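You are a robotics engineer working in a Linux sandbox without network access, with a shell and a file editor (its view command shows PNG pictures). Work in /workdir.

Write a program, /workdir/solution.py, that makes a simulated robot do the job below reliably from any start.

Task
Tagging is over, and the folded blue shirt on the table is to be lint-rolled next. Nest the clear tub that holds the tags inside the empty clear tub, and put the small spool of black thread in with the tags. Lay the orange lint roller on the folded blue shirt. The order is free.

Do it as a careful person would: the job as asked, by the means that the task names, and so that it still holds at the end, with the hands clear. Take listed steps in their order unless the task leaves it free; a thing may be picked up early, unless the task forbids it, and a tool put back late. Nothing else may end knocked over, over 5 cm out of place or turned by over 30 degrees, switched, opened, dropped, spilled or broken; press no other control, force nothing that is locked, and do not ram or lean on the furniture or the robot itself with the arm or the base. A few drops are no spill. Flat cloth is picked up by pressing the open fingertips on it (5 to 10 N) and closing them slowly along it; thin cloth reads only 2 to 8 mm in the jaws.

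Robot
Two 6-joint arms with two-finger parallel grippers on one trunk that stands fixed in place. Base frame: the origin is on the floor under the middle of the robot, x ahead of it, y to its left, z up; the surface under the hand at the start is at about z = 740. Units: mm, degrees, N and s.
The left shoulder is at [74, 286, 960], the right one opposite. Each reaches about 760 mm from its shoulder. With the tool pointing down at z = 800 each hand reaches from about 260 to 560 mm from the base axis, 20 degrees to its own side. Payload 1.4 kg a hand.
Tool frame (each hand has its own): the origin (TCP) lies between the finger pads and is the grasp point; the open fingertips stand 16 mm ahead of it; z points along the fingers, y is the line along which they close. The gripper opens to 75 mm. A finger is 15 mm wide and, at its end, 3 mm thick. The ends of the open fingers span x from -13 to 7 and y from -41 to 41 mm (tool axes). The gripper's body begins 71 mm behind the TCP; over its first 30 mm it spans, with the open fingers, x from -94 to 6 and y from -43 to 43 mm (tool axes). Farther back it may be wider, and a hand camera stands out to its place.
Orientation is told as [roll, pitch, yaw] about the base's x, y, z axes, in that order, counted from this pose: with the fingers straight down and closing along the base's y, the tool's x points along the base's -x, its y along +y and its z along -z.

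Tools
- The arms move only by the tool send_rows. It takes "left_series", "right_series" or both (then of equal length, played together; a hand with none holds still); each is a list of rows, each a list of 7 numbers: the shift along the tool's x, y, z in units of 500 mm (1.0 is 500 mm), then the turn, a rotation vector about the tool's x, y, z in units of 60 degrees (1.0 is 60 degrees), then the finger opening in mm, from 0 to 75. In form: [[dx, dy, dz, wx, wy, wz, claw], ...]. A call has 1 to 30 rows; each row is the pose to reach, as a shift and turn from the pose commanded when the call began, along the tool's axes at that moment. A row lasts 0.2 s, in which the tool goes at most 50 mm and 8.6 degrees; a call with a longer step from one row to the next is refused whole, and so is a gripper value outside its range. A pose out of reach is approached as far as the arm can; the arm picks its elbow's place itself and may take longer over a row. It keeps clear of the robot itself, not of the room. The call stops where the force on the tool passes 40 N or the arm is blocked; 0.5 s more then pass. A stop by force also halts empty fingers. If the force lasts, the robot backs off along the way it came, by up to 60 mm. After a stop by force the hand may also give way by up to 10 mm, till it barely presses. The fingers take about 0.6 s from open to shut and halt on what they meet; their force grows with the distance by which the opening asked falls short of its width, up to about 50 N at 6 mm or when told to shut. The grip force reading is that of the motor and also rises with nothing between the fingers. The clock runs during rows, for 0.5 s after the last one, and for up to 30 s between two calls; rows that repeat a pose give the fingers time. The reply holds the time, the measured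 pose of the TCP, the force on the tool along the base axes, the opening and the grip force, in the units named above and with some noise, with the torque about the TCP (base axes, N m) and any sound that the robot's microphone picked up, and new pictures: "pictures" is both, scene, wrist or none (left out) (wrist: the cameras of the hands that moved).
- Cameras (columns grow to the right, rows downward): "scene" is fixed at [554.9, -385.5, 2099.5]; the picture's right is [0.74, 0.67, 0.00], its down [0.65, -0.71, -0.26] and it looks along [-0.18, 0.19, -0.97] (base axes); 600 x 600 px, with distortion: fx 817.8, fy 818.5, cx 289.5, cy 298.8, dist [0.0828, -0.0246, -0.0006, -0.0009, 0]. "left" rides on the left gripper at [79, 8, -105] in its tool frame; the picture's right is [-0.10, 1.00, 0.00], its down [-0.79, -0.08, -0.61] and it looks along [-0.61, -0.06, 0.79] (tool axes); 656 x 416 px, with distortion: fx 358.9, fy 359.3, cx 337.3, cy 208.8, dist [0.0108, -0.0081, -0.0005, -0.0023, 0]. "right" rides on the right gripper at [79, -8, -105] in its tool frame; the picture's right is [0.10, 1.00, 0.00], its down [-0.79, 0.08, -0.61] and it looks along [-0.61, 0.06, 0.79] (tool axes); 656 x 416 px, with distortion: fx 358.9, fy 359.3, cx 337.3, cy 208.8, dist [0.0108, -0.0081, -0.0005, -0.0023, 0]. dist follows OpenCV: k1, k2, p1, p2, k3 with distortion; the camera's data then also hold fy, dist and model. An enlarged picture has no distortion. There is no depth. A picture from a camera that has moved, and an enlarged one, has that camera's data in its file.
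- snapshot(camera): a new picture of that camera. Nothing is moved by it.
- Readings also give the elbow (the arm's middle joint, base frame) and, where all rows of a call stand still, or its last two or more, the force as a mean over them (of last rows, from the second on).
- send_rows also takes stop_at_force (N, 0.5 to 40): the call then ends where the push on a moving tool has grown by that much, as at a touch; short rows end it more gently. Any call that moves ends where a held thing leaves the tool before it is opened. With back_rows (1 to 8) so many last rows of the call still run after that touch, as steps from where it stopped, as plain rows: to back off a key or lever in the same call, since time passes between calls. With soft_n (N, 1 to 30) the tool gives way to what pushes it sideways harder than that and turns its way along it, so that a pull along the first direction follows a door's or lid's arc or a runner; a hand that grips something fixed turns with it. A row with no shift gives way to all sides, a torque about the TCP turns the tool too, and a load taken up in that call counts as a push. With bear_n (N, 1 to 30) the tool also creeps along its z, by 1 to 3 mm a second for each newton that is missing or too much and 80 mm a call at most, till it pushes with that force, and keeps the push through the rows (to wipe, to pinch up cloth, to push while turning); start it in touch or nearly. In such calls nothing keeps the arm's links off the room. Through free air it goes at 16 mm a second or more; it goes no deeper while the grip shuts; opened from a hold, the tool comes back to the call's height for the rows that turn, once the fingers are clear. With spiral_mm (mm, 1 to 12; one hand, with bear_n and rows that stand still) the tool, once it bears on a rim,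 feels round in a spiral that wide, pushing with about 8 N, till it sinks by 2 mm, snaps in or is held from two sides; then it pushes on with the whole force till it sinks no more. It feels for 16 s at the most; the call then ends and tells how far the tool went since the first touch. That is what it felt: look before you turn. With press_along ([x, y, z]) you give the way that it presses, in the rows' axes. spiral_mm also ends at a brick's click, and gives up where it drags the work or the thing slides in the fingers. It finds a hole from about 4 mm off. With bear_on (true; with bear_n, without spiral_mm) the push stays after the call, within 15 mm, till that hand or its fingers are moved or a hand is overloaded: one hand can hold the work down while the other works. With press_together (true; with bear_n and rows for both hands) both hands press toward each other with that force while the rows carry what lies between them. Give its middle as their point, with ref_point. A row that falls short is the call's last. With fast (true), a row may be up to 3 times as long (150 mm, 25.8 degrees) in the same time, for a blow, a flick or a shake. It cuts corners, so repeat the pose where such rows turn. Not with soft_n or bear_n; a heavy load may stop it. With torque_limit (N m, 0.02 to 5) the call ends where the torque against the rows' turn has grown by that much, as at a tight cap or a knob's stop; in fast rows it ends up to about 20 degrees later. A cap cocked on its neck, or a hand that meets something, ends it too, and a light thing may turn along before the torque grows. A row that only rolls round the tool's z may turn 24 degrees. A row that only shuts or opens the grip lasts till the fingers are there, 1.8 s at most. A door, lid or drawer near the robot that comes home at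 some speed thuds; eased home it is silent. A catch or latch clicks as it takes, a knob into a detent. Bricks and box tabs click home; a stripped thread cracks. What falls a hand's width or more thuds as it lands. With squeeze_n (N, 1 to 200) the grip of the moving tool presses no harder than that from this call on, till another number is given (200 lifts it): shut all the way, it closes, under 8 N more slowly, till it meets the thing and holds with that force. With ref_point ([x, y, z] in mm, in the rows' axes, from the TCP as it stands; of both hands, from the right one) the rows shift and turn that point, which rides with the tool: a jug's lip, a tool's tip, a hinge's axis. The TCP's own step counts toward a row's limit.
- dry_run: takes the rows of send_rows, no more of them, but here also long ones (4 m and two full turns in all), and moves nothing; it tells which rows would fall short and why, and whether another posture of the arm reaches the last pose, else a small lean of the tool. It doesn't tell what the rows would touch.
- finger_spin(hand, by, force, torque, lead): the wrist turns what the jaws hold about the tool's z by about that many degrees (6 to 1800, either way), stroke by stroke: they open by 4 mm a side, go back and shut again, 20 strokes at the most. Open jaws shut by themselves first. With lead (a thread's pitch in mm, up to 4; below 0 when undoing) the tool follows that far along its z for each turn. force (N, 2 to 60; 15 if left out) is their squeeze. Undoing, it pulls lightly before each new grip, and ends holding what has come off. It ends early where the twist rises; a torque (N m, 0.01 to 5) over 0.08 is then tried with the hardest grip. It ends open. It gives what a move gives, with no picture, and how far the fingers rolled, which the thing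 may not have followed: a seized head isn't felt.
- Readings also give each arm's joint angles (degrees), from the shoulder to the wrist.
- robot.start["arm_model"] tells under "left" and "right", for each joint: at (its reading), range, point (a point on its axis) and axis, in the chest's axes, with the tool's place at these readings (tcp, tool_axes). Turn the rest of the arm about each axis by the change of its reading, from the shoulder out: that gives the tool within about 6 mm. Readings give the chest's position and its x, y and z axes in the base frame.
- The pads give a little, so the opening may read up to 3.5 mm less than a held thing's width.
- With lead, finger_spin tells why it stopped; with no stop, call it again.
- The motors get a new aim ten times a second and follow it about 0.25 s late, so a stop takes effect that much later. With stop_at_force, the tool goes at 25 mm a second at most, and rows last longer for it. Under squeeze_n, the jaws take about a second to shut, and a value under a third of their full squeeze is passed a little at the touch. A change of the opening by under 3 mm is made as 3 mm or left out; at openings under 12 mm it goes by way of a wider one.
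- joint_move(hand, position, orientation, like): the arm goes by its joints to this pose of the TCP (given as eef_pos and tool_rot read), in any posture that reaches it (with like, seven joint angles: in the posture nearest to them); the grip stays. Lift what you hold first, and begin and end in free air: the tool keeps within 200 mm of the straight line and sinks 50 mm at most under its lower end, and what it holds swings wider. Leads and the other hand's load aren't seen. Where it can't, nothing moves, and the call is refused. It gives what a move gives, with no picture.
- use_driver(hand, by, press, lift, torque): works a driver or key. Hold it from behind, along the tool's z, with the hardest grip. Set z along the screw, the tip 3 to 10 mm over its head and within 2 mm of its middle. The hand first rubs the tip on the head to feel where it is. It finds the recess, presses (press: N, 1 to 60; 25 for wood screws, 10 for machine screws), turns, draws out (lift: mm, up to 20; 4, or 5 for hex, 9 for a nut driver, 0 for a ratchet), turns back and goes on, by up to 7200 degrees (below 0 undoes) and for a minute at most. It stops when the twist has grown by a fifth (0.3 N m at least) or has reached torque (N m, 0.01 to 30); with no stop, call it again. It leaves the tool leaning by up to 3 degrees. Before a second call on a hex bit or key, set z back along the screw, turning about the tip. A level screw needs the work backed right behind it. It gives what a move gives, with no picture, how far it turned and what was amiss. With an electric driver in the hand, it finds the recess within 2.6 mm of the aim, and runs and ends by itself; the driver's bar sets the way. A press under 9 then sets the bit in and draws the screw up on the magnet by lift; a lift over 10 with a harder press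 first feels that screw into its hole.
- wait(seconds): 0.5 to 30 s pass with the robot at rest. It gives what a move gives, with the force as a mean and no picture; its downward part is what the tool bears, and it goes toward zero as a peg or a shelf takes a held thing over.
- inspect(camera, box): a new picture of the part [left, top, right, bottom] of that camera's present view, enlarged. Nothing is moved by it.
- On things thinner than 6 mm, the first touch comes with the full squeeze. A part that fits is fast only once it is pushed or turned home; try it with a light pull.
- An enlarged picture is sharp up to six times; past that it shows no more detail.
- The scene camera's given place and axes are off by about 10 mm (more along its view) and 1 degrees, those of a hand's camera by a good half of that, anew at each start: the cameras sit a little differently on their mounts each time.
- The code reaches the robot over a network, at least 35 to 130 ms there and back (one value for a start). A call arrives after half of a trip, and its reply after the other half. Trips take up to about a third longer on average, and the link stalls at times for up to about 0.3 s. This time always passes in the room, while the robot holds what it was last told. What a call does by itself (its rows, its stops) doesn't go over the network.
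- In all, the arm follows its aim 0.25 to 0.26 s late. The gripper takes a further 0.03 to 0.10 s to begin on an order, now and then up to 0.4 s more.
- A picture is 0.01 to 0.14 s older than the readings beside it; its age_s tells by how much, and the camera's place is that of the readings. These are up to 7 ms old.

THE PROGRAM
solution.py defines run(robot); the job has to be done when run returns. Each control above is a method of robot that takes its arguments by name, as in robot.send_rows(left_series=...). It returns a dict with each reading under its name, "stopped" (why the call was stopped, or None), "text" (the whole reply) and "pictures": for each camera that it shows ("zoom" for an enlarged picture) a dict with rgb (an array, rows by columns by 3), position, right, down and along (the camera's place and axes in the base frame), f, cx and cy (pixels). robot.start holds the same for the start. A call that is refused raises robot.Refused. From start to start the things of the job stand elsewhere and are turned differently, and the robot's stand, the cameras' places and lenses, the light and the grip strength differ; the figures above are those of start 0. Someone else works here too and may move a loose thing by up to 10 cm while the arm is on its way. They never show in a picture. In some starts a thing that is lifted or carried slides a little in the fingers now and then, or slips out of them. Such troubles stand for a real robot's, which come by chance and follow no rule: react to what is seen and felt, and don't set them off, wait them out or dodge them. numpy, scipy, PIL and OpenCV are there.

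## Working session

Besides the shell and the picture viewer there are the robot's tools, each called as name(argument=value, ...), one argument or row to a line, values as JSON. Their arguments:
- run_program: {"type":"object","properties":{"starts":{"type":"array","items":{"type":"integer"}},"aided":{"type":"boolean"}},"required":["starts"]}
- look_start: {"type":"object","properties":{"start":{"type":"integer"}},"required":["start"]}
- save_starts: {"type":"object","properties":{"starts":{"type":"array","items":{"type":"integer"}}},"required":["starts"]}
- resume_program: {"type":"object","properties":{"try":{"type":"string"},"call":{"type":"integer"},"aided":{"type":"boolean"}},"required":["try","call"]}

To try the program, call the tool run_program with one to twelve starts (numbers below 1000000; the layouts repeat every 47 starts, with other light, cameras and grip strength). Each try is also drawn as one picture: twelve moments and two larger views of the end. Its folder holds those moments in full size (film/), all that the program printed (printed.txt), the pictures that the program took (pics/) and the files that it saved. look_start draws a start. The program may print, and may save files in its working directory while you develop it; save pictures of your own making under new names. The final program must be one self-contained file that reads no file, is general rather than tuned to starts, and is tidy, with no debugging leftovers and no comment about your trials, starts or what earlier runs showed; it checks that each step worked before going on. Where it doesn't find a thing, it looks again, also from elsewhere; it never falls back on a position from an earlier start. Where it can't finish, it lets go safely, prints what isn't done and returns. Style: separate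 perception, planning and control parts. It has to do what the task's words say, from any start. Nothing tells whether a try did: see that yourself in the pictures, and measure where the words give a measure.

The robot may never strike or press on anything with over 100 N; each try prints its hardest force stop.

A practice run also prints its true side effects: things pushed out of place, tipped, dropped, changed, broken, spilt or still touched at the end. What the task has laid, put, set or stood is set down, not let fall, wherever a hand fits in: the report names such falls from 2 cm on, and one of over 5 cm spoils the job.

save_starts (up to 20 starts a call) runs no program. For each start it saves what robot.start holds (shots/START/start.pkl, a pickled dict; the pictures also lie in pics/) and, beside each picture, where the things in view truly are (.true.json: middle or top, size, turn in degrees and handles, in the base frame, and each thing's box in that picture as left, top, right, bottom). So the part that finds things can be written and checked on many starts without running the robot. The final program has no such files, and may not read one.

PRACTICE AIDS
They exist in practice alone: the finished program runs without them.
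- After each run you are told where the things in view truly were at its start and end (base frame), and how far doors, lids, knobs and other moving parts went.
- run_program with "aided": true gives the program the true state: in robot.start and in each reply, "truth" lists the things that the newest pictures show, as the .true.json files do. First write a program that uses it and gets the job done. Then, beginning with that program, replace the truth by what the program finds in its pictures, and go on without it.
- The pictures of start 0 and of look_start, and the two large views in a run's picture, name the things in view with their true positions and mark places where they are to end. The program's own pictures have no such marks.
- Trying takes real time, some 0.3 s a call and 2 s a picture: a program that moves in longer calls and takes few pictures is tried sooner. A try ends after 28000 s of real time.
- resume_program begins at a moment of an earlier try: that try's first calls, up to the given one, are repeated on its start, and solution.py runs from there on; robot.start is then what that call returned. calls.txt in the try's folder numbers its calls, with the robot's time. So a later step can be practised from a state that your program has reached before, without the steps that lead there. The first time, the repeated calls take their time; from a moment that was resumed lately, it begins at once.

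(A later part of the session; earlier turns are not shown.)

```bash
cd /workdir && cat parts/20_map.py parts/25_fit.py parts/28_hand.py
```

```text
# ======================================================================================
# Perception: the table's grain as a map that tells where a hand camera truly is
# ======================================================================================

WOOD = np.array([5.15, 4.93, 4.47])     # the table's log colour under neutral light


def colour_cast(view):
    """What to take off a camera's log colours so that the table, the warmest large area in view, gets its own."""
    colours = blur(view.log_rgb, 1.0)[::3, ::3][view.blocked[::3, ::3] == 0]
    colours = colours[colours[:, 0] > 4.0]
    white = colours[:, 2] - colours[:, 0]
    usual = np.percentile(white, 15)
    for _ in range(5):
        usual = np.median(white[np.abs(white - usual) < 0.15])
    wood = colours[np.abs(white - usual) < 0.15]
    return np.median(wood[:, 0]) + np.median(wood - wood[:, :1], axis=0) - WOOD


def wood_mask(view):
    colour = blur(view.log_rgb, 1.0)
    white, green = colour[..., 2] - colour[..., 0], colour[..., 1] - colour[..., 0]
    wood = ((white < -0.42) & (green < -0.02) & (green > 0.85 * white)).astype(np.uint8)
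    wood = cv2.morphologyEx(wood, cv2.MORPH_CLOSE, disc(2))
    return (cv2.morphologyEx(wood, cv2.MORPH_OPEN, disc(2)) > 0) & (view.blocked == 0)


def grain(lightness, mask, fine):
    """Detail of the size `fine` (in cells), freed of shade and brought to an even contrast."""
    detail = masked_blur(lightness, mask, fine) - masked_blur(lightness, mask, 3.5 * fine)
    contrast = np.sqrt(masked_blur(detail * detail, mask, 7 * fine) + 0.008 ** 2)
    return np.where(mask, detail / contrast, 0.0).astype(np.float32)


def moved_camera(pose, step):
    """The camera pose after a shift and a turn about its own centre, both in base axes."""
    return make_pose(turn(step[3:]) @ pose[:3, :3], pose[:3, 3] + step[:3])


def table_flow(points, centre):
    """How points seen on the table shift with each of the six steps of `moved_camera`."""
    rays = points - centre
    motion = np.zeros(points.shape[:-1] + (3, 6))
    motion[..., :3] = np.eye(3)
    for axis in range(3):
        motion[..., 3 + axis] = np.cross(np.eye(3)[axis], rays)
    return motion[..., :2, :] - (rays[..., :2] / rays[..., 2:])[..., None] * motion[..., 2:, :]


class TableMap:
    """The bare table as the scene camera shows it, laid out flat."""

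    LOW, HIGH = np.array([-150.0, -950.0]), np.array([1150.0, 1050.0])
    RANGE = 340.0

    def __init__(self, view):
        self.grid = Grid(self.LOW, self.HIGH, 1.0)
        scale = view.focal[0] / (view.pose[2, 3] - TABLE_Z)
        layers = np.dstack([blur(view.lightness(), 0.4 * scale), wood_mask(view).astype(np.float32)])
        layers, seen = self.grid.render(view, layers, TABLE_Z)
        self.lightness = np.ascontiguousarray(layers[..., 0])
        self.wood = seen & (layers[..., 1] > 0.99)

    def _window(self, low, high, step=1):
        low = np.clip(np.floor(low), self.LOW, self.HIGH - 20)
        high = np.clip(np.ceil(high), low + 20, self.HIGH)
        (x0, y0), (x1, y1) = (low - self.LOW).astype(int), (high - self.LOW).astype(int)
        return Grid(low, high, float(step)), np.s_[y0:y1:step, x0:x1:step]

    def _layer(self, low, high, step, fine):
        grid, window = self._window(low, high, step)
        full = np.s_[window[0].start:window[0].stop, window[1].start:window[1].stop]
        wood = self.wood[full]
        lightness = masked_blur(self.lightness[full], wood, 0.5 * (step - 1))[::step, ::step]
        return grid, grain(lightness, wood[::step, ::step], fine), wood[::step, ::step]

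    def _extent(self, view, usable):
        rows, columns = np.nonzero(usable[::8, ::8])
        points = view.on_level(8.0 * np.stack([columns, rows], axis=1), TABLE_Z)[:, :2]
        points = points[np.linalg.norm(points - view.pose[:2, 3], axis=1) < self.RANGE]
        return (points.min(axis=0), points.max(axis=0)) if len(points) > 100 else None

    def _seen_grain(self, view, usable, grid, fine):
        scale = view.focal[0] / (1.25 * (view.pose[2, 3] - TABLE_Z))
        layers = np.dstack([masked_blur(view.lightness(), usable, 0.45 * grid.step * scale),
                            usable.astype(np.float32)])
        layers, seen = grid.render(view, layers, TABLE_Z)
        near = np.linalg.norm(grid.points(0.0)[..., :2] - view.pose[:2, 3], axis=-1) < self.RANGE
        mask = seen & near & (layers[..., 1] > 0.99)
        return grain(layers[..., 0], mask, fine), mask

    def _coarse_steps(self, view, usable, extent, count=3):
        """The likeliest camera steps: those under which most patches of the picture agree with the map."""
        size, reach, step = 24, 58, 2
        pad = (reach + size) * step
        grid, known, _ = self._layer(extent[0] - pad, extent[1] + pad, step, 0.7)
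        seen, mask = self._seen_grain(view, usable, grid, 0.7)
        padded = np.pad(known, reach)
        centres, scores = [], []
        for row, column in itertools.product(range(0, grid.rows - size, 18), range(0, grid.columns - size, 18)):
            patch = np.s_[row:row + size, column:column + size]
            if mask[patch].mean() > 0.45:
                around = padded[row:row + size + 2 * reach, column:column + size + 2 * reach]
                scores.append(cv2.matchTemplate(around, seen[patch], cv2.TM_CCORR) / size ** 2)
                centres.append([*grid.place([column + size / 2, row + size / 2]), TABLE_Z])
        if len(centres) < 5:
            return []
        scores = [np.maximum(cv2.dilate(score, disc(1)), 0.0) ** 2 for score in scores]
        flow = table_flow(np.array(centres), view.pose[:3, 3]) / step
        common = flow.mean(axis=0)
        half, angles, found = 42, rad(np.arange(-8.0, 8.1, 2.0)), []
        for bend in itertools.product((-14.0, 0.0, 14.0), angles, angles, rad(np.arange(-9.0, 9.1, 1.5))):
            offsets = np.rint((flow - common)[:, :, 2:] @ bend).astype(int).clip(half - reach, reach - half)
            total = sum(score[reach + dy - half:reach + dy + half + 1, reach + dx - half:reach + dx + half + 1]
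                        for score, (dx, dy) in zip(scores, offsets))
            _, best, _, peak = cv2.minMaxLoc(total)
            found.append((best, np.array(peak) - half, np.array(bend)))
        steps, peaks = [], []
        for _, peak, bend in sorted(found, key=lambda item: -item[0]):
            if len(steps) < count and all(np.linalg.norm(peak - other) > 4 for other in peaks):
                peaks.append(peak)
                steps.append(np.concatenate([(peak - common[:, 2:] @ bend) * step, bend]))
        return steps

    def _align(self, view, usable, extent, stages):
        """Moves the view's pose till its grain lies on the map's; gives their agreement."""
        agreement = 0.0
        for step, fine, rounds in stages:
            grid, known, wood = self._layer(extent[0] - 40, extent[1] + 40, step, fine)
            slope = np.dstack(np.gradient(known, step)[::-1])
            inner = cv2.erode(wood.astype(np.uint8), disc(2)) > 0
            points = grid.points(TABLE_Z)
            for _ in range(rounds):
                seen, mask = self._seen_grain(view, usable, grid, fine)
                both = inner & (cv2.erode(mask.astype(np.uint8), disc(2)) > 0)
                if both.sum() * step ** 2 < 5000:
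                    return 0.0
                alike = masked_blur(seen * known, both, 10.0 / step)
                weight = np.clip(alike[both], 0.0, 1.0) + 0.1
                own_slope = np.dstack(np.gradient(seen, step)[::-1])[both]
                flow = table_flow(points[both], view.pose[:3, 3])
                ours, theirs = (np.einsum("ni,nij->nj", part, flow) for part in (own_slope, slope[both]))
                mean = (ours + theirs) / 2
                normal = (mean * weight[:, None]).T @ mean
                change = 1.4 * np.linalg.solve(normal + 1e-6 * np.diag(np.diag(normal)),
                                               (mean * weight[:, None]).T @ (seen - known)[both])
                view.pose = moved_camera(view.pose, change)
                agreement = float(np.corrcoef(seen[both], known[both])[0, 1])
                if np.abs(flow @ change).mean() < 0.04 * step:
                    break
        return agreement

    def locate(self, view, trusted, hidden=()):
        """Sets the true pose of a hand camera's view, from its present pose as a guess; tells if that worked."""
        guess = view.pose
        covered = np.zeros_like(view.blocked)
        for body in hidden:
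            fill_hull(view, covered, body)
        usable = wood_mask(view) & (cv2.dilate(covered, disc(5)) == 0)
        extent = self._extent(view, usable)
        if extent is None:
            return False
        rough, exact = [(3, 1.0, 6), (2, 0.8, 8)], [(1, 1.0, 6)]
        tries = [(self._align(view, usable, extent, rough), view.pose)] if trusted else []
        if not tries or tries[0][0] < 0.55:
            view.pose = guess
            for step in self._coarse_steps(view, usable, extent):
                view.pose = moved_camera(guess, step)
                tries.append((self._align(view, usable, extent, rough), view.pose))
                if tries[-1][0] > 0.55:
                    break
        agreement, view.pose = max(tries, key=lambda item: item[0], default=(0.0, guess))
        view.agreement = (agreement, self._align(view, usable, extent, exact))
        if agreement > 0.4:
            return True
        view.pose = guess
        return False


# ======================================================================================
# Perception: fitting the edges of a known shape
# ======================================================================================

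@dataclass
class Edges:
    """Points on a thing's edges, each with the edge's direction and the way to its paler side."""
    points: np.ndarray
    along: np.ndarray
    paler: np.ndarray

    @staticmethod
    def join(parts):
        return Edges(*(np.concatenate([getattr(part, name) for part in parts])
                       for name in ("points", "along", "paler")))

    def part(self, index):
        return Edges(self.points[index], self.along[index], self.paler[index])


@dataclass
class Fit:
    pose: np.ndarray
    share: float = 0.0      # of the edge points in view, the share that lies on an edge of the picture
    in_view: float = 0.0    # the share of the edge points that is in view


ON_TABLE = np.eye(6)[:, [0, 1, 5]]
UPRIGHT = np.eye(6)[:, [0, 1, 2, 5]]
FREE = np.eye(6)


def rounded_outline(half_x, half_y, radius, z, count):
    """Evenly spaced points of a rounded rectangle, with their outward normals."""
    core = np.array([half_x - radius, half_y - radius])
    angles = np.concatenate([np.linspace(k, k + 1, 24) for k in range(4)]) * np.pi / 2
    corners = np.repeat(core * [[1, 1], [-1, 1], [-1, -1], [1, -1]], 24, axis=0)
    path = corners + radius * np.stack([np.cos(angles), np.sin(angles)], axis=1)
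    path, angles = np.vstack([path, path[:1]]), np.append(angles, 2 * np.pi)
    length = np.concatenate([[0.0], np.cumsum(np.linalg.norm(np.diff(path, axis=0), axis=1) + 1e-9)])
    at = (np.arange(count) + 0.5) / count * length[-1]
    angles = np.interp(at, length, angles)
    points = np.stack([np.interp(at, length, path[:, 0]), np.interp(at, length, path[:, 1]), np.full(count, z)], axis=1)
    return points, np.stack([np.cos(angles), np.sin(angles), np.zeros(count)], axis=1)


def ring_edges(ring, count, pale_inside):
    points, outward = rounded_outline(*ring, count)
    return Edges(points, np.cross(UP, outward), -outward if pale_inside else outward)


def project_edges(view, edges, pose):
    """Pixels of the edge points, and their normals in the picture, pointing to the paler side."""
    pixels = view.project(transform(pose, edges.points))
    along = unit(view.project(transform(pose, edges.points + edges.along)) - pixels)
    paler = view.project(transform(pose, edges.points + edges.paler)) - pixels
    normals = np.stack([-along[:, 1], along[:, 0]], axis=1)
    return pixels, normals * np.sign(np.sum(normals * paler, axis=1))[:, None]


def find_edges(view, image, edges, pose, reach_mm, least):
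    """For each edge point, how far along its normal the picture grows paler, and how sharply."""
    pixels, normals = project_edges(view, edges, pose)
    scale = view.pixels_per_mm(transform(pose, edges.points))
    reach = np.maximum(reach_mm * scale, 2.0)
    offsets = reach[:, None] * np.linspace(-1, 1, 21)
    sideways = np.stack([-normals[:, 1], normals[:, 0]], axis=1)[:, None]
    spots = pixels[:, None] + offsets[..., None] * normals[:, None]
    half = np.clip(0.6 * scale, 1.0, 2.0)[:, None, None] * normals[:, None]
    rise = np.mean([sample(image, spots + side * sideways + half) - sample(image, spots + side * sideways - half)
                    for side in (-2.0, 0.0, 2.0)], axis=0)
    peaks = (rise[:, 1:-1] >= rise[:, :-2]) & (rise[:, 1:-1] > rise[:, 2:])
    liking = np.where(peaks, np.minimum(rise[:, 1:-1], 4 * least), 0.0) * (1 - 0.6 * np.linspace(-0.9, 0.9, 19) ** 2)
    index, best = np.arange(len(pixels)), 1 + np.argmax(liking, axis=1)
    before, at, after = (rise[index, best + k] for k in (-1, 0, 1))
    between = np.clip(0.5 * (after - before) / np.maximum(2 * at - before - after, 1e-6), -0.5, 0.5)
    visible = view.sees(pixels, 4) & view.sees(spots[:, 0]) & view.sees(spots[:, -1])
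    found = visible & (liking.max(axis=1) > 0) & (at > least)
    return pixels, normals, offsets[index, best] + between * reach / 10, reach, visible, found


def stepped(pose, step):
    return make_pose(turn(step[3:]) @ pose[:3, :3], pose[:3, 3] + step[:3])


def fit_edges(view, image, shape, pose, freedom=ON_TABLE, reaches=(4.0, 3.0, 2.0, 1.5, 1.5), least=0.05):
    """Moves the pose, in the ways that `freedom` allows, till the edges of `shape(pose)` lie on the image's."""
    sizes = np.array([1.0, 1.0, 1.0, 0.01, 0.01, 0.01])
    for reach_mm in reaches:
        edges = shape(pose)
        pixels, normals, offsets, reach, _, found = find_edges(view, image, edges, pose, reach_mm, least)
        if found.sum() < 12:
            return Fit(pose)
        steps = (sizes[:, None] * freedom).T
        slopes = np.stack([np.sum((view.project(transform(stepped(pose, step), edges.points)) - pixels) * normals, axis=1)
                           for step in steps], axis=1)[found]
        change, weight = np.zeros(len(steps)), np.ones(len(slopes))
        for _ in range(4):
            weighted = slopes * weight[:, None]
            change = np.linalg.solve(weighted.T @ slopes + 0.05 * np.eye(len(steps)), weighted.T @ offsets[found])
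            weight = 1 / (1 + ((offsets[found] - slopes @ change) / (0.25 * reach[found])) ** 2) ** 1.5
        pose = stepped(pose, change @ steps)
    _, _, offsets, reach, visible, found = find_edges(view, image, shape(pose), pose, 1.5, least)
    close = found & (np.abs(offsets) < 0.6 * reach)
    return Fit(pose, close.sum() / max(visible.sum(), 1), visible.mean())


def edge_evidence(view, image, edges, poses, blur_px, cap):
    """For many poses at once: the mean capped rise of the image across the edges."""
    smooth = blur(image, blur_px)
    rises = np.dstack(np.gradient(smooth)[::-1]) * (2.5 * blur_px)
    scores = []
    for chunk in np.array_split(np.asarray(poses), max(1, len(poses) * len(edges.points) // 150000)):
        local = inverse(view.pose) @ chunk
        at, ahead, paler = (view.pixels(points @ local[:, :3, :3].transpose(0, 2, 1) + local[:, None, :3, 3])
                            for points in (edges.points, edges.points + edges.along, edges.points + edges.paler))
        normals = unit((ahead - at)[..., ::-1] * [-1, 1])
        normals *= np.sign(np.sum(normals * (paler - at), axis=-1, keepdims=True))
        rise = np.clip(np.sum(sample(rises, at) * normals, axis=-1) / cap, -0.5, 1.0)
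        visible = view.sees(at)
        scores.append((rise * visible).sum(axis=1) / np.maximum(visible.sum(axis=1), 0.3 * len(edges.points)))
    return np.concatenate(scores)


def poses_around(pose, shifts, turns=((0.0, 0.0, 0.0),)):
    """The pose with every combination of the given shifts and turns about its own origin."""
    shifts = np.asarray(shifts, float)
    poses = np.tile(np.eye(4), (len(turns), len(shifts), 1, 1))
    poses[:, :, :3, :3] = (turn(np.asarray(turns, float)) @ pose[:3, :3])[:, None]
    poses[:, :, :3, 3] = pose[:3, 3] + shifts
    return poses.reshape(-1, 4, 4)


def lattice(*axes):
    """All points of a lattice; each axis is given as (half range, step)."""
    values = [np.arange(-int(half / step), int(half / step) + 1) * step for half, step in axes]
    return np.array(list(itertools.product(*values)), float)


# ======================================================================================
# Perception: the hand in its own camera
# ======================================================================================

# A finger, in tool axes: its back as (thickness, z) at x = 7, and the far edge of its pad as (x, z).
FINGER_BACK = np.array([[1.8, 15.0], [2.8, 10.0], [4.2, 3.0], [5.6, -5.0], [8.0, -13.0], [12.0, -23.0],
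                        [16.5, -35.0], [20.5, -45.0], [22.7, -51.0], [23.0, -57.0]])
FINGER_PAD = np.array([[5.0, 17.0], [-5.0, 16.7], [-8.5, 15.3], [-18.0, 3.5], [-25.5, -9.0], [-32.0, -20.0],
                       [-37.0, -31.0]])
WIDE_OPEN = 75.0


def finger_lines(gap, side):
    back = np.stack([np.full(len(FINGER_BACK), 7.0), side * (gap / 2 + FINGER_BACK[:, 0]), FINGER_BACK[:, 1]], axis=1)
    pad = np.stack([FINGER_PAD[:, 0], np.full(len(FINGER_PAD), side * gap / 2), FINGER_PAD[:, 1]], axis=1)
    return back, pad


def line_edges(corners, paler, spacing):
    parts = []
    for start, end in zip(corners[:-1], corners[1:]):
        count = max(1, int(round(np.linalg.norm(end - start) / spacing)))
        points = start + (np.arange(count)[:, None] + 0.5) / count * (end - start)
        parts.append(Edges(points, np.tile(unit(end - start), (count, 1)), np.tile(paler, (count, 1))))
    return Edges.join(parts)


def open_finger_edges():
    parts = []
    for side in (-1, 1):
        back, pad = finger_lines(WIDE_OPEN, side)
        parts += [line_edges(back[:-1], [0.0, side, 0.0], 1.5), line_edges(pad[:-1], [0.0, -side, 0.0], 1.5)]
    return Edges.join(parts)


def find_open_fingers(view, told_tool):
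    """Where the tool truly is, for the view's pose, as its open fingers show."""
    edges, image = open_finger_edges(), view.redness()
    along = view.pose[:3, :3]
    poses = poses_around(told_tool, lattice((14, 1.0), (14, 1.0), (22, 2.0)) @ along.T)
    best = poses[np.argmax(edge_evidence(view, image, edges.part(np.s_[::3]), poses, 2.5, 0.5))]
    return fit_edges(view, blur(image, 0.7), lambda _: edges, best, FREE[:, :3], (2.0, 1.5, 1.0, 1.0), 0.12)


def fill_hull(view, mask, points):
    local = transform(inverse(view.pose), points)
    pixels = view.pixels(local[local[:, 2] > 15.0])
    if len(pixels) >= 3:
        cv2.fillConvexPoly(mask, cv2.convexHull(np.rint(pixels).astype(np.int32)), 1)


def block_fingers(view, tool, gap):
    """Marks what the fingers and the gripper's body hide."""
    mask = np.zeros_like(view.blocked)
    for side in (-1, 1):
        back, pad = finger_lines(gap, side)
        pad = np.vstack([pad, [[-60.0, side * gap / 2, -60.0]]])
        for top, bottom in ((18.0, -5.1), (4.0, -23.1), (-8.0, -61.0)):
            part = np.vstack([back, pad, back * [1, 0, 1] + [0, side * gap / 2, 0]])
            fill_hull(view, mask, transform(tool, part[(part[:, 2] <= top) & (part[:, 2] >= bottom)]))
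    body = [(x, y, z) for x in (7.0, -90.0) for y in (-gap / 2 - 24, gap / 2 + 24) for z in (-58.0, -80.0)]
    fill_hull(view, mask, transform(tool, body))
    fill_hull(view, mask, transform(tool, [(x, y, z) for x in (7.0, -90.0) for y in (-45, 45) for z in (-58.0, -80.0)]))
    view.blocked |= cv2.dilate(mask, disc(5))
```

```bash
cd /workdir && cat parts/30_things.py
```

```text
# ======================================================================================
# Perception: the things of the job
# ======================================================================================

def cylinder_edges(radius, low, high, eye, spacing, pale_inside=True, rims="outline"):
    """The outline of a cylinder about z as seen from `eye`, or its side lines with the rims that face the eye."""
    sign = 1.0 if pale_inside else -1.0
    bearing, spread = np.arctan2(eye[1], eye[0]), np.arccos(min(radius / max(np.hypot(*eye[:2]), 1e-6), 1.0))
    parts = []
    for angle in (bearing - spread, bearing + spread) if spread > 0 and high - low > 2 * spacing else ():
        outward = np.array([np.cos(angle), np.sin(angle), 0.0])
        parts.append(line_edges(radius * outward + np.outer([low + 1, high - 1], UP), -sign * outward, spacing))
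    angles = np.linspace(0, 2 * np.pi, int(2 * np.pi * radius / spacing), endpoint=False)
    outward = np.stack([np.cos(angles), np.sin(angles), 0 * angles], axis=1)
    side_shows = np.abs(wrap(angles - bearing)) < spread
    for z, facing in ((low, -1.0), (high, 1.0)):
        cap_shows = facing * (eye[2] - z) > 0
        keep = {"outline": side_shows != cap_shows, "facing": side_shows, "none": side_shows & False}[rims]
        inward = np.where(side_shows[:, None], -facing * UP, -outward)
        parts.append(Edges((radius * outward + z * UP)[keep], np.cross(UP, outward)[keep], sign * inward[keep]))
    return Edges.join(parts)


def eye_in(pose, view):
    return transform(inverse(pose), view.pose[:3, 3])


def match_shape(layers, kernels, grid, half_size, yaws, count, spacing):
    """The places and turns at which kernels, given as functions of (x, y), best match the rendered layers."""
    cells = int(half_size / grid.step)
    x, y = np.meshgrid(*[np.arange(-cells, cells + 1) * grid.step] * 2)
    best, best_yaw = np.full(layers[0].shape, -np.inf, np.float32), np.zeros(layers[0].shape)
    for yaw in yaws:
        along, across = x * np.cos(yaw) + y * np.sin(yaw), y * np.cos(yaw) - x * np.sin(yaw)
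        score = sum(cv2.filter2D(layer, -1, kernel(along, across).astype(np.float32), borderType=cv2.BORDER_CONSTANT)
                    for layer, kernel in zip(layers, kernels))
        best_yaw[score > best] = yaw
        best = np.maximum(best, score)
    found = []
    for _ in range(count):
        _, score, _, cell = cv2.minMaxLoc(best)
        found.append((*grid.place(cell), best_yaw[cell[::-1]]))
        cv2.circle(best, cell, int(spacing / grid.step), -1e9, -1)
    return found


def contrast(bright, dark):
    return bright / bright.sum() - dark / dark.sum()


def rounded_distance(x, y, half_x, half_y, radius):
    dx, dy = np.abs(x) - half_x + radius, np.abs(y) - half_y + radius
    return np.hypot(np.maximum(dx, 0), np.maximum(dy, 0)) + np.minimum(np.maximum(dx, dy), 0) - radius


def level_layer(view, image, grid, z, low, high):
    """The image on the level z, scaled so that `low` to `high` becomes 0 to 1."""
    scale = view.focal[0] / (view.pose[2, 3] - z)
    layer, seen = grid.render(view, blur(image, 0.35 * grid.step * scale), z)
    return (np.clip((layer - low) / (high - low), 0.0, 1.0) * seen).astype(np.float32)


def settle(view, image, shape, pose, shifts, turns, blur_mm, cap):
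    """The pose near the given one whose edges the image bears out best."""
    edges = shape(pose)
    skip = max(1, len(edges.points) // 110)
    poses = poses_around(pose, shifts, turns)
    blur_px = max(1.0, blur_mm * float(view.pixels_per_mm(pose[:3, 3])))
    return poses[np.argmax(edge_evidence(view, image, edges.part(np.s_[::skip]), poses, blur_px, cap))]


def level_shifts(half, step):
    return lattice((half, step), (half, step), (0, 1))


def yaw_turns(half_degrees, step_degrees):
    return rad(lattice((0, 1), (0, 1), (half_degrees, step_degrees)))


class Tub:
    """Origin under the middle of the base; x across, y along the tub. Rings: half x, half y, corner radius, z."""

    FLANGE_OUT, FLANGE_IN = (62.5, 89.5, 30.9, 51.0), (58.1, 85.2, 26.2, 49.5)
    LEDGE_OUT, LEDGE_IN = (59.7, 86.8, 28.2, 36.6), (54.1, 81.2, 22.3, 35.0)
    BASE = (45.5, 72.5, 14.0, 1.0)
    HEIGHT, NESTED_RISE, TAGS_Z = 51.0, 16.0, 8.0
    EDGES = Edges.join([ring_edges(ring, 71, pale_inside) for ring, pale_inside in
                        ((FLANGE_OUT, True), (FLANGE_IN, False), (LEDGE_OUT, True), (LEDGE_IN, False))])

    NEST_EDGES = Edges.join([ring_edges(ring[:3] + (ring[3] + rise,), 71, pale_inside) for ring, rise, pale_inside in
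                             ((FLANGE_OUT, NESTED_RISE, True), (FLANGE_IN, NESTED_RISE, False),
                              (FLANGE_OUT, 0.0, True), (LEDGE_IN, NESTED_RISE, False),
                              (LEDGE_OUT, 0.0, True), (LEDGE_IN, 0.0, False))])

    @staticmethod
    def shape(_):
        return Tub.EDGES

    @staticmethod
    def fit_nest(view, pose):
        """Fits two tubs, one in the other; the share is that of the upper one's rim or the lower one's ledge."""
        def shape(_):
            return Tub.NEST_EDGES

        image = view.whiteness()
        pose = settle(view, image, shape, levelled(pose), level_shifts(12, 1.5), yaw_turns(3, 1.5), 0.9, 0.12)
        fit = fit_edges(view, blur(image, 0.7), shape, pose)
        bands = [Tub.NEST_EDGES.part(band) for band in (np.s_[:142], np.s_[-142:])]
        fit.share = min(fit_edges(view, blur(image, 0.7), lambda _: band, fit.pose, reaches=()).share for band in bands)
        return fit

    @staticmethod
    def fit_held(view, pose, tool):
        """Fits a tub that hangs in the fingers, where it may have slid and swung about the pinch."""
        image, pinch = view.whiteness(), tool @ make_pose(position=(0.0, 0.0, 10.0))
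        moves = [make_pose(turn(swing), shift) for swing in rad(lattice((21, 1.5), (21, 3), (0, 1)))
                 for shift in lattice((12, 4), (0, 1), (6, 3))]
        poses = pinch @ np.array(moves) @ (inverse(pinch) @ pose)
        best = poses[np.argmax(edge_evidence(view, image, Tub.EDGES.part(np.s_[::3]), poses, 3.0, 0.12))]
        return fit_edges(view, blur(image, 0.7), Tub.shape, best, FREE)

    @staticmethod
    def fit(view, pose, span, freedom=ON_TABLE):
        image = view.whiteness()
        pose = settle(view, image, Tub.shape, pose, level_shifts(span, 1.5), yaw_turns(3, 1.5), 0.9, 0.12)
        image = blur(image, 0.7)
        rough = fit_edges(view, image, Tub.shape, pose, ON_TABLE, (2.5, 2.0))
        return fit_edges(view, image, Tub.shape, rough.pose, freedom, (2.5, 2.0, 2.0, 1.5, 1.5))

    @staticmethod
    def search(view, grid):
        def band(outer, inner):
            def kernel(x, y):
                off = np.abs(rounded_distance(x, y, *((np.array(outer) + inner)[:3] / 2)))
                return contrast(np.exp(-(off / 2.5) ** 2), np.exp(-(off / 8.0) ** 2))
            return kernel

        layers = [level_layer(view, view.whiteness(), grid, TABLE_Z + z, -0.75, -0.15) for z in (50.0, 36.0)]
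        kernels = [band(Tub.FLANGE_OUT, Tub.FLANGE_IN), band(Tub.LEDGE_OUT, Tub.LEDGE_IN)]
        places = match_shape(layers, kernels, grid, 115, rad(np.arange(0, 180, 4.0)), 5, 60)
        return [Tub.fit(view, flat_pose(*place), 9.0, UPRIGHT) for place in places]

    @staticmethod
    def dark_share(view, pose):
        """How much of the tub's floor is covered by black tags."""
        pixels = view.project(transform(pose, lattice((36, 2), (62, 2), (0, 1)) + Tub.TAGS_Z * UP))
        colours = sample(view.log_rgb, pixels)[view.sees(pixels)]
        return float(np.mean((colours[:, 0] < 4.45) & (colours[:, 2] - colours[:, 0] > -0.2))) if len(colours) else 0.0

    @staticmethod
    def body():
        return np.vstack([rounded_outline(*ring, 36)[0] for ring in (Tub.FLANGE_OUT, Tub.LEDGE_OUT, Tub.BASE)])


class Spool:
    """Origin in its middle; z along its axis."""

    RADIUS, HALF, FLANGE, THREAD, HOLE = 14.0, 21.3, 2.2, 12.2, 3.4

    @staticmethod
    def standing(x, y, floor=TABLE_Z):
        return flat_pose(x, y, 0.0, floor + Spool.HALF)

    @staticmethod
    def lying(x, y, yaw, floor=TABLE_Z):
        return flat_pose(x, y, yaw, floor + Spool.RADIUS) @ make_pose(turn([0.0, np.pi / 2, 0.0]))

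    @staticmethod
    def stands(pose):
        return abs(pose[2, 2]) > 0.7

    @staticmethod
    def edges(view, pose):
        eye, inner = eye_in(pose, view), Spool.HALF - Spool.FLANGE
        parts = [cylinder_edges(Spool.RADIUS, low, high, eye, 1.8)
                 for low, high in ((inner, Spool.HALF), (-Spool.HALF, -inner))]
        parts.append(cylinder_edges(Spool.THREAD, -inner, inner, eye, 2.5, False, "none"))
        if abs(unit(eye)[2]) > 0.5:
            parts.append(ring_edges((Spool.HOLE,) * 3 + (np.sign(eye[2]) * Spool.HALF,), 14, False))
        edges = Edges.join(parts)
        sight = edges.points[:, None] + np.arange(1.0, 60.0, 0.7)[:, None] * unit(eye - edges.points)[:, None]
        radial, axial = np.hypot(sight[..., 0], sight[..., 1]), np.abs(sight[..., 2])
        solid = (axial < Spool.HALF - 0.1) & (radial < np.where(axial > inner, Spool.RADIUS - 0.1, Spool.THREAD - 0.3))
        shows = ~solid.any(axis=1)
        return edges.part(shows)

    @staticmethod
    def fit(view, pose, span):
        def shape(at):
            return Spool.edges(view, at)

        image = view.paleness()
        turns = yaw_turns(0, 1) if Spool.stands(pose) else yaw_turns(12, 4)
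        pose = settle(view, image, shape, pose, level_shifts(span, 1.0), turns, 0.8, 0.4)
        return fit_edges(view, blur(image, 0.7), shape, pose, ON_TABLE, (2.0, 1.5, 1.5, 1.0), 0.12)

    @staticmethod
    def search(view, grid, floor=TABLE_Z):
        def top(x, y):
            r = np.hypot(x, y)
            return contrast((r > 5) & (r < 12.5), (r > 15.5) & (r < 20)) + 0.5 * contrast((r > 5) & (r < 8), r < 3)

        def thread(x, y):
            return contrast((np.abs(x) < 17) & (np.abs(y) < 10), rounded_distance(x, y, 28, 22, 6) < 0)

        def flanges(x, y):
            return contrast((np.abs(np.abs(x) - 21) < 3) & (np.abs(y) < 12), rounded_distance(x, y, 30, 22, 6) < 0)

        pale = level_layer(view, view.paleness(), grid, floor + 2 * Spool.HALF, 4.0, 5.3)
        poses = [Spool.standing(x, y, floor) for x, y, _ in match_shape([pale], [top], grid, 22, [0.0], 8, 25)]
        layers = [level_layer(view, image, grid, floor + Spool.RADIUS, *span)
                  for image, span in ((view.redness(), (4.7, 4.0)), (view.paleness(), (4.5, 5.2)))]
        places = match_shape(layers, [thread, flanges], grid, 38, rad(np.arange(0, 180, 15.0)), 6, 30)
        poses += [Spool.lying(*place, floor) for place in places]
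        return [Spool.fit(view, pose, 6.0) for pose in poses]

    @staticmethod
    def body():
        return np.vstack([rounded_outline(*[Spool.RADIUS] * 3, z, 10)[0] for z in (-Spool.HALF, 0.0, Spool.HALF)])


class Roller:
    """As it lies: origin on the table under the middle of the roll; x toward the handle."""

    RADIUS, HALF_ROLL, MIDDLE = 23.5, 51.5, 85.0
    ARCH = np.array([[0, 23.5], [71, 35.0], [84, 37.0], [100, 36.0], [120, 32.0], [140, 25.0], [160, 16.5], [185, 7.0]])
    HANDLE = np.array([[84, 14.5], [90, 12.4], [98, 11.9], [118, 13.2], [146, 14.8], [172, 13.0], [186, 9.5], [192, 4]])
    FORK = np.array([[0, 56.5], [21, 56.5], [34, 55.5], [42, 53.5], [49, 50.5], [55, 46], [60, 40], [68, 25], [71, 8]])
    FEET = np.array([[0.0, -HALF_ROLL, 0.0], [0.0, HALF_ROLL, 0.0], [185.0, 0.0, 0.0]])
    ROLL = make_pose(turn([np.pi / 2, 0.0, 0.0]), (0.0, 0.0, RADIUS))

    @staticmethod
    def on_axis(x, y):
        return np.stack(np.broadcast_arrays(x, y, np.interp(x, *Roller.ARCH.T)), axis=-1)

    @staticmethod
    def roll_edges(view, pose):
        eye = eye_in(pose @ Roller.ROLL, view)
        edges = cylinder_edges(Roller.RADIUS, -Roller.HALF_ROLL, Roller.HALF_ROLL, eye, 2.0, rims="facing")
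        rotation = Roller.ROLL[:3, :3]
        return Edges(transform(Roller.ROLL, edges.points), edges.along @ rotation.T, edges.paler @ rotation.T)

    @staticmethod
    def handle_edges():
        return Edges.join([line_edges(Roller.on_axis(Roller.HANDLE[:, 0], side * Roller.HANDLE[:, 1]),
                                      [0.0, -side, 0.0], 2.0) for side in (-1, 1)])

    @staticmethod
    def handle_evidence(view, pose):
        """How clearly a handle's outline shows where this pose would have it."""
        edges, scale = Roller.handle_edges(), float(view.pixels_per_mm(pose[:3, 3]))
        pixels, normals = project_edges(view, edges, pose)
        colours = sample(blur(view.log_rgb, 0.5 * scale), pixels[:, None] + normals[:, None] * scale * np.arange(-4, 4.1)[:, None])
        step = np.linalg.norm(colours[:, 2:] - colours[:, :-2], axis=-1).max(axis=1)
        visible = view.sees(pixels)
        return float(np.minimum(step[visible], 0.3).mean()) if visible.mean() > 0.3 else 0.08

    @staticmethod
    def fit(view, pose, span):
        def shape(at):
            return Roller.roll_edges(view, at)

        image = view.paleness()
        pose = settle(view, image, shape, pose, level_shifts(span, 1.5), yaw_turns(6, 2), 1.2, 0.3)
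        return fit_edges(view, blur(image, 0.7), shape, pose, ON_TABLE, (3.0, 2.5, 2.0, 1.5), 0.08)

    @staticmethod
    def search(view, grid):
        def roll(x, y):
            return contrast((np.abs(x) < 20) & (np.abs(y) < 48), rounded_distance(x, y, 36, 62, 8) < 0)

        pale = level_layer(view, view.paleness(), grid, TABLE_Z + Roller.RADIUS + 6, 4.6, 5.3)
        fits = []
        for place in match_shape([pale], [roll], grid, 72, rad(np.arange(0, 180, 7.5)), 5, 40):
            fit = Roller.fit(view, flat_pose(*place), 9.0)
            fit.pose = max((fit.pose, fit.pose @ flat_pose(0, 0, np.pi, 0)), key=lambda at: Roller.handle_evidence(view, at))
            fits.append(fit)
        return fits

    @staticmethod
    def body():
        roll = np.vstack([rounded_outline(*[Roller.RADIUS] * 3, z, 10)[0] for z in np.linspace(-59, 59, 7)])
        frame = [Roller.on_axis(line[:, 0], side * line[:, 1]) + lift * UP
                 for line in (Roller.HANDLE, Roller.FORK) for side in (-1, 1) for lift in (0.0, 10.0)]
        return np.vstack([transform(Roller.ROLL, roll)] + frame)


@dataclass
class Shirt:
    outline: np.ndarray
    whole: bool

    TOP = TABLE_Z + 4.0

    def depth_of(self, points):
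        """How far inside the outline each point lies."""
        outline = self.outline.astype(np.float32)
        return np.array([cv2.pointPolygonTest(outline, (float(x), float(y)), True) for x, y in points[:, :2]])

    def middle(self):
        moments = cv2.moments(self.outline.astype(np.float32))
        return np.array([moments["m10"], moments["m01"]]) / moments["m00"]

    @staticmethod
    def search(view, grid):
        """The large blue patch with dark trim that has the most table round it."""
        layers, seen = grid.render(view, np.dstack([blur(view.log_rgb, 1.5), wood_mask(view).astype(np.float32)]), Shirt.TOP)
        white, green = layers[..., 2] - layers[..., 0], layers[..., 1] - layers[..., 0]
        blue = (seen & (white > 0.11) & (green < 0.24)).astype(np.uint8)
        blue = cv2.morphologyEx(cv2.morphologyEx(blue, cv2.MORPH_OPEN, disc(2)), cv2.MORPH_CLOSE, disc(14 / grid.step))
        best, best_wood = None, 0.3
        for contour in cv2.findContours(blue, cv2.RETR_EXTERNAL, cv2.CHAIN_APPROX_SIMPLE)[0]:
            hull = cv2.convexHull(contour)
            if not 25000 < cv2.contourArea(hull) * grid.step ** 2 < 80000:
                continue
            patch = cv2.fillConvexPoly(np.zeros_like(blue), hull, 1)
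            around = cv2.dilate(patch, disc(16 / grid.step)) > patch
            wood = float(np.mean(layers[..., 3][around & seen] > 0.5))
            if wood > best_wood and np.mean(white[patch > 0] > 0.38) > 0.04:
                best, best_wood = Shirt(grid.place(hull[:, 0]), bool(seen[around].mean() > 0.9)), wood
        return best
```

```bash
cd /workdir && cat parts/35_layout.py parts/40_kin.py
```

```text
# ======================================================================================
# Perception: the layout, a dict from each thing's name to its pose (for the shirt, its outline)
# ======================================================================================

WORK_AREA = Grid([30.0, -820.0], [980.0, 780.0], 2.0)


def grid_around(pose, half):
    return Grid(pose[:2, 3] - half, pose[:2, 3] + half, 2.0)


def best_fit(fits, least):
    return max((fit for fit in fits if fit.share > least and fit.in_view > 0.3), key=lambda fit: fit.share, default=None)


def find_tubs(view, grid):
    found = {}
    for fit in sorted(Tub.search(view, grid), key=lambda fit: -fit.share):
        if fit.share < 0.42 or fit.in_view < 0.3 or any(gap_between(fit.pose, pose)[0] < 90 for pose in found.values()):
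            continue
        single, nest = Tub.fit(view, levelled(fit.pose), 9.0), Tub.fit_nest(view, fit.pose)
        has_tags = Tub.dark_share(view, single.pose) > 0.08
        note("tub", single.pose[:2, 3], fit.pose[2, 3], fit.share, single.share, nest.share, Tub.dark_share(view, single.pose))
        if has_tags and nest.share > 0.45 and not found:
            return {"empty tub": nest.pose, "tag tub": raised(nest.pose, Tub.NESTED_RISE)}
        if single.share > 0.42:
            found.setdefault("tag tub" if has_tags else "empty tub", single.pose)
    return found


def is_inside(spool, tub):
    x, y, _ = transform(inverse(tub), spool[:3, 3])
    return rounded_distance(x, y, *Tub.FLANGE_IN[:3]) < -6.0


def find_spool(view, grid, tub):
    fits = Spool.search(view, grid)
    if tub is not None:
        inside = Spool.search(view, grid_around(tub, 120.0), tub[2, 3] + Tub.TAGS_Z)
        fits = [fit for fit in fits if not is_inside(fit.pose, tub)] + [fit for fit in inside if is_inside(fit.pose, tub)]
    note("spool", [(fit.pose[:3, 3], Spool.stands(fit.pose), fit.share) for fit in sorted(fits, key=lambda fit: -fit.share)[:3]])
    fit = best_fit(fits, 0.58)
    return {"spool": fit.pose} if fit else {}


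def find_roller(view, grid):
    fit = best_fit([fit for fit in Roller.search(view, grid) if Roller.handle_evidence(view, fit.pose) > 0.13], 0.62)
    note("roller", fit and (fit.pose[:2, 3], fit.share, Roller.handle_evidence(view, fit.pose)))
    return {"roller": fit.pose} if fit else {}


def find_things(view, grid, names, tag_tub=None):
    """Those of the named things that the view shows within the grid."""
    found = find_tubs(view, grid) if {"tag tub", "empty tub"} & set(names) else {}
    if "spool" in names:
        found.update(find_spool(view, grid, found.get("tag tub", tag_tub)))
    if "roller" in names:
        found.update(find_roller(view, grid))
    if "shirt" in names:
        found["shirt"] = Shirt.search(view, grid)
    return {name: found[name] for name in names if found.get(name) is not None}


def confirm(view, name, pose):
    """The thing's exact pose if a hand's view shows it near the given one, else None."""
    kind, least = {"spool": (Spool, 0.55), "roller": (Roller, 0.55), "tag tub": (Tub, 0.5), "empty tub": (Tub, 0.33)}[name]
    fit = kind.fit(view, pose, 12.0)
    note("confirm", name, (inverse(pose) @ fit.pose)[:3, 3], np.degrees(gap_between(pose, fit.pose)[1]), fit.share, fit.in_view)
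    if kind is not Roller:
        return fit.pose if fit.share > least and fit.in_view > 0.2 else None
    note("handle", Roller.handle_evidence(view, pose))
    if fit.share > least and fit.in_view > 0.6:
        return shifted(pose, fit.pose[:3, 3] - pose[:3, 3])
    return pose if Roller.handle_evidence(view, pose) > 0.16 else None


def tubs_are_nested(layout):
    upper, lower = layout["tag tub"], layout["empty tub"]
    return gap_between(upper, raised(lower, Tub.NESTED_RISE))[0] < 6.0 and tilt_of(upper) < rad(5)


def spool_is_with_tags(layout):
    return is_inside(layout["spool"], layout["tag tub"])


def roller_is_on_shirt(layout):
    return layout["shirt"].depth_of(transform(layout["roller"], Roller.FEET)).min() > 5.0


class SceneCamera:
    """The fixed camera. Its first survey sets the map that all poses refer to."""

    def __init__(self, robot):
        self.robot = robot
        self.view = self.cast = self.table = None

    def _picture(self):
        size = np.array(self.robot.start["pictures"]["scene"]["rgb"].shape[1::-1])
        corners = [0.325 * size * [column, row] for row in range(3) for column in range(3)]
        boxes = [np.rint([*corner, *(corner + 0.35 * size)]).astype(int).tolist() for corner in corners]
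        return stitch([self.robot.inspect(camera="scene", box=box)["pictures"]["zoom"] for box in boxes])

    def survey(self):
        view = self._picture()
        if self.view is None:
            self.cast = colour_cast(view)
            heights = [fit.pose[2, 3] for fit in Tub.search(view.balanced(self.cast), WORK_AREA) if fit.share > 0.55]
            view.pose = raised(view.pose, np.clip(TABLE_Z - np.mean(heights or [TABLE_Z]), -45.0, 45.0))
            self.table = TableMap(view)
        else:
            view.balanced(self.cast).pose = self.view.pose
        self.view = view
        return find_things(view, WORK_AREA, THINGS)

    def bare_table(self, room):
        """A test of whether points lie over bare table, with that much room round them."""
        wood, seen = WORK_AREA.render(self.view, wood_mask(self.view).astype(np.float32), TABLE_Z)
        wood = cv2.morphologyEx((seen & (wood > 0.5)).astype(np.uint8), cv2.MORPH_CLOSE, disc(2))
        bare = cv2.erode(wood, disc(room / WORK_AREA.step), borderValue=0)
        return lambda points: bool(sample(bare, WORK_AREA.cells(points)).all())

# ======================================================================================
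# Planning: the arms
# ======================================================================================

class Kinematics:
    """Closed-form inverse kinematics of one arm: a swivel, three parallel hinges, a side hinge, a roll."""

    JOINTS = [0, 1, 3, 4, 5, 6]

    def __init__(self, start, hand):
        model = start["arm_model"][hand]
        chest = make_pose(np.array(start["chest axes"], float).T, start["chest position"])
        points = transform(chest, model["point"])[self.JOINTS]
        axes = unit(np.array(model["axis"], float)[self.JOINTS] @ chest[:3, :3].T)
        tool = chest @ make_pose(np.array(model["tool_axes"], float).T, model["tcp"])
        self.limits = rad(np.array(model["range"], float)[self.JOINTS])
        self.base = points[0, :2]
        self.shoulder = np.array([np.linalg.norm(points[1, :2] - self.base), points[1, 2]])
        self.upper_arm = np.linalg.norm(points[2] - points[1])
        self.forearm = np.linalg.norm(points[3] - points[2])
        wrist = points[5] + axes[5] * ((points[4] - points[5]) @ axes[5])
        self.wrist_link = np.linalg.norm(wrist - points[3])
        self.wrist_in_tool = transform(inverse(tool), wrist)
        outward = unit(np.append(points[3, :2] - self.base, 0.0))
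        across = np.cross(UP, outward)
        side_axis = unit(np.cross(across, tool[:3, 2]))
        own_axes = np.array([UP, across, across, across, -side_axis, tool[:3, 2]])
        self.signs = np.sign(np.sum(own_axes * axes, axis=1))
        angles = self._angles(tool[None])[0][0]
        self.zero = wrap(rad(np.array(model["at"], float)[self.JOINTS]) - self.signs * angles)

    def _angles(self, poses):
        tool_y, tool_z = poses[:, :3, 1], poses[:, :3, 2]
        wrist = poses[:, :3, :3] @ self.wrist_in_tool + poses[:, :3, 3]
        offset = wrist[:, :2] - self.base
        swivel = np.arctan2(offset[:, 1], offset[:, 0])
        outward = np.stack([np.cos(swivel), np.sin(swivel), 0 * swivel], axis=1)
        across = np.cross(UP, outward)
        link_pitch = np.arctan2(-tool_z[:, 2], np.sum(tool_z * outward, axis=1))
        out = np.linalg.norm(offset, axis=1) - self.wrist_link * np.cos(link_pitch) - self.shoulder[0]
        up = wrist[:, 2] + self.wrist_link * np.sin(link_pitch) - self.shoulder[1]
        span = np.hypot(out, up)
        a, b = self.upper_arm, self.forearm
        bend = np.arccos(np.clip((span ** 2 - a * a - b * b) / (2 * a * b), -1.0, 1.0))
        lift = np.arctan2(-up, out) - np.arctan2(b * np.sin(bend), a + b * np.cos(bend))
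        side = np.arcsin(np.clip(np.sum(tool_z * across, axis=1), -1.0, 1.0))
        side_axis = unit(np.cross(across, tool_z))
        unrolled_y = np.cross(tool_z, side_axis)
        roll = np.arctan2(-np.sum(tool_y * side_axis, axis=1), np.sum(tool_y * unrolled_y, axis=1))
        angles = np.stack([swivel, lift, bend, link_pitch - lift - bend, side, roll], axis=1)
        return angles, a + b - span

    def solve(self, poses):
        """Joint angles for tool poses, and how much farther the arm could stretch at each."""
        angles, spare = self._angles(np.asarray(poses).reshape(-1, 4, 4))
        middle = self.limits.mean(axis=1)
        return wrap(self.signs * angles + self.zero - middle) + middle, spare

    def margin(self, poses, offsets=0.0):
        """Room left to the nearest limit, in mm of stretch or degrees of a joint; below zero is out of reach."""
        joints, spare = self.solve(poses)
        room = np.minimum(joints - offsets - self.limits[:, 0], self.limits[:, 1] - joints + offsets)
        return np.minimum(np.degrees(room.min(axis=1)), spare)

    def readings(self, pose):
        return np.insert(np.degrees(self.solve(pose)[0][0]), 2, 0.0).tolist()

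    def jacobian(self, pose):
        """Shift and turn of the tool, in base axes, for a turn of each joint."""
        swivel, lift, bend = self._angles(pose[None])[0][0][:3]
        outward = np.array([np.cos(swivel), np.sin(swivel), 0.0])
        across, wrist = np.cross(UP, outward), transform(pose, self.wrist_in_tool)
        shoulder = np.append(self.base, self.shoulder[1]) + self.shoulder[0] * outward
        elbow = shoulder + self.upper_arm * (np.cos(lift) * outward - np.sin(lift) * UP)
        hinge = elbow + self.forearm * (np.cos(lift + bend) * outward - np.sin(lift + bend) * UP)
        axes = self.signs[:, None] * [UP, across, across, across, unit(np.cross(pose[:3, 2], across)), pose[:3, 2]]
        points = np.array([np.append(self.base, 0.0), shoulder, elbow, hinge, wrist, wrist])
        return np.hstack([np.cross(axes, pose[:3, 3] - points), axes]).T


def step_between(start, end):
    return np.concatenate([end[:3, 3] - start[:3, 3], turn_vector(end[:3, :3] @ start[:3, :3].T)])


class Calibration:
    """How the tool's true pose on the table map differs from its reading.

    The difference is a small shift, turn and scale of the map plus an offset of each joint, both learnt from
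    the located pictures, plus whatever the newest picture of that hand leaves unexplained.
    """

    MIDDLE = np.array([450.0, 0.0, TABLE_Z])
    SPREAD = np.concatenate([[30.0, 30.0, 2.0], rad([0.3, 0.3, 1.0]), [0.005], rad([1.5] * 12)])
    NOISE = np.concatenate([[1.5] * 3, rad([0.3] * 3)])

    def __init__(self, kinematics):
        self.kinematics = kinematics
        self.normal, self.moment = np.diag(self.SPREAD ** -2.0), np.zeros(len(self.SPREAD))
        self.values = np.zeros(len(self.SPREAD))
        self.newest = {}

    def _slopes(self, hand, read):
        slopes, arm = np.zeros((6, len(self.SPREAD))), read[:3, 3] - self.MIDDLE
        slopes[:, :6] = np.eye(6)
        slopes[:3, 3:6] = np.cross(np.eye(3), arm).T
        slopes[:3, 6] = arm
        first = 7 + 6 * HANDS.index(hand)
        slopes[:, first:first + 6] = self.kinematics[hand].jacobian(read)
        return slopes

    def learn(self, hand, read, true):
        slopes = self._slopes(hand, read) / self.NOISE[:, None]
        self.normal += slopes.T @ slopes
        self.moment += slopes.T @ (step_between(read, true) / self.NOISE)
        self.values = np.linalg.solve(self.normal, self.moment)
        self.newest[hand] = (read, true)

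    def _error(self, hand, read):
        error = self._slopes(hand, read) @ self.values
        if hand in self.newest:
            then, true = self.newest[hand]
            distance, angle = gap_between(then, read)
            left_over = step_between(then, true) - self._slopes(hand, then) @ self.values
            error = error + left_over * np.exp(-(distance / 300.0) ** 2 - (angle / rad(70)) ** 2)
        return error

    def true_pose(self, hand, read):
        return stepped(read, self._error(hand, read))

    def read_pose(self, hand, true):
        read = inverse(self.base()) @ true
        for _ in range(3):
            read = stepped(true, -self._error(hand, read))
        return read

    def base(self):
        """The robot's base frame on the map."""
        rotation = turn(self.values[3:6])
        return make_pose(rotation, self.values[:3] + self.MIDDLE - rotation @ self.MIDDLE)

    def margin(self, hand, poses):
        """The arm's room to its limits at true poses of the tool, which may come in an array of any shape."""
        first, poses = 7 + 6 * HANDS.index(hand), np.asarray(poses)
        margins = self.kinematics[hand].margin(inverse(self.base()) @ poses, self.values[first:first + 6])
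        return margins.reshape(poses.shape[:-2])
```

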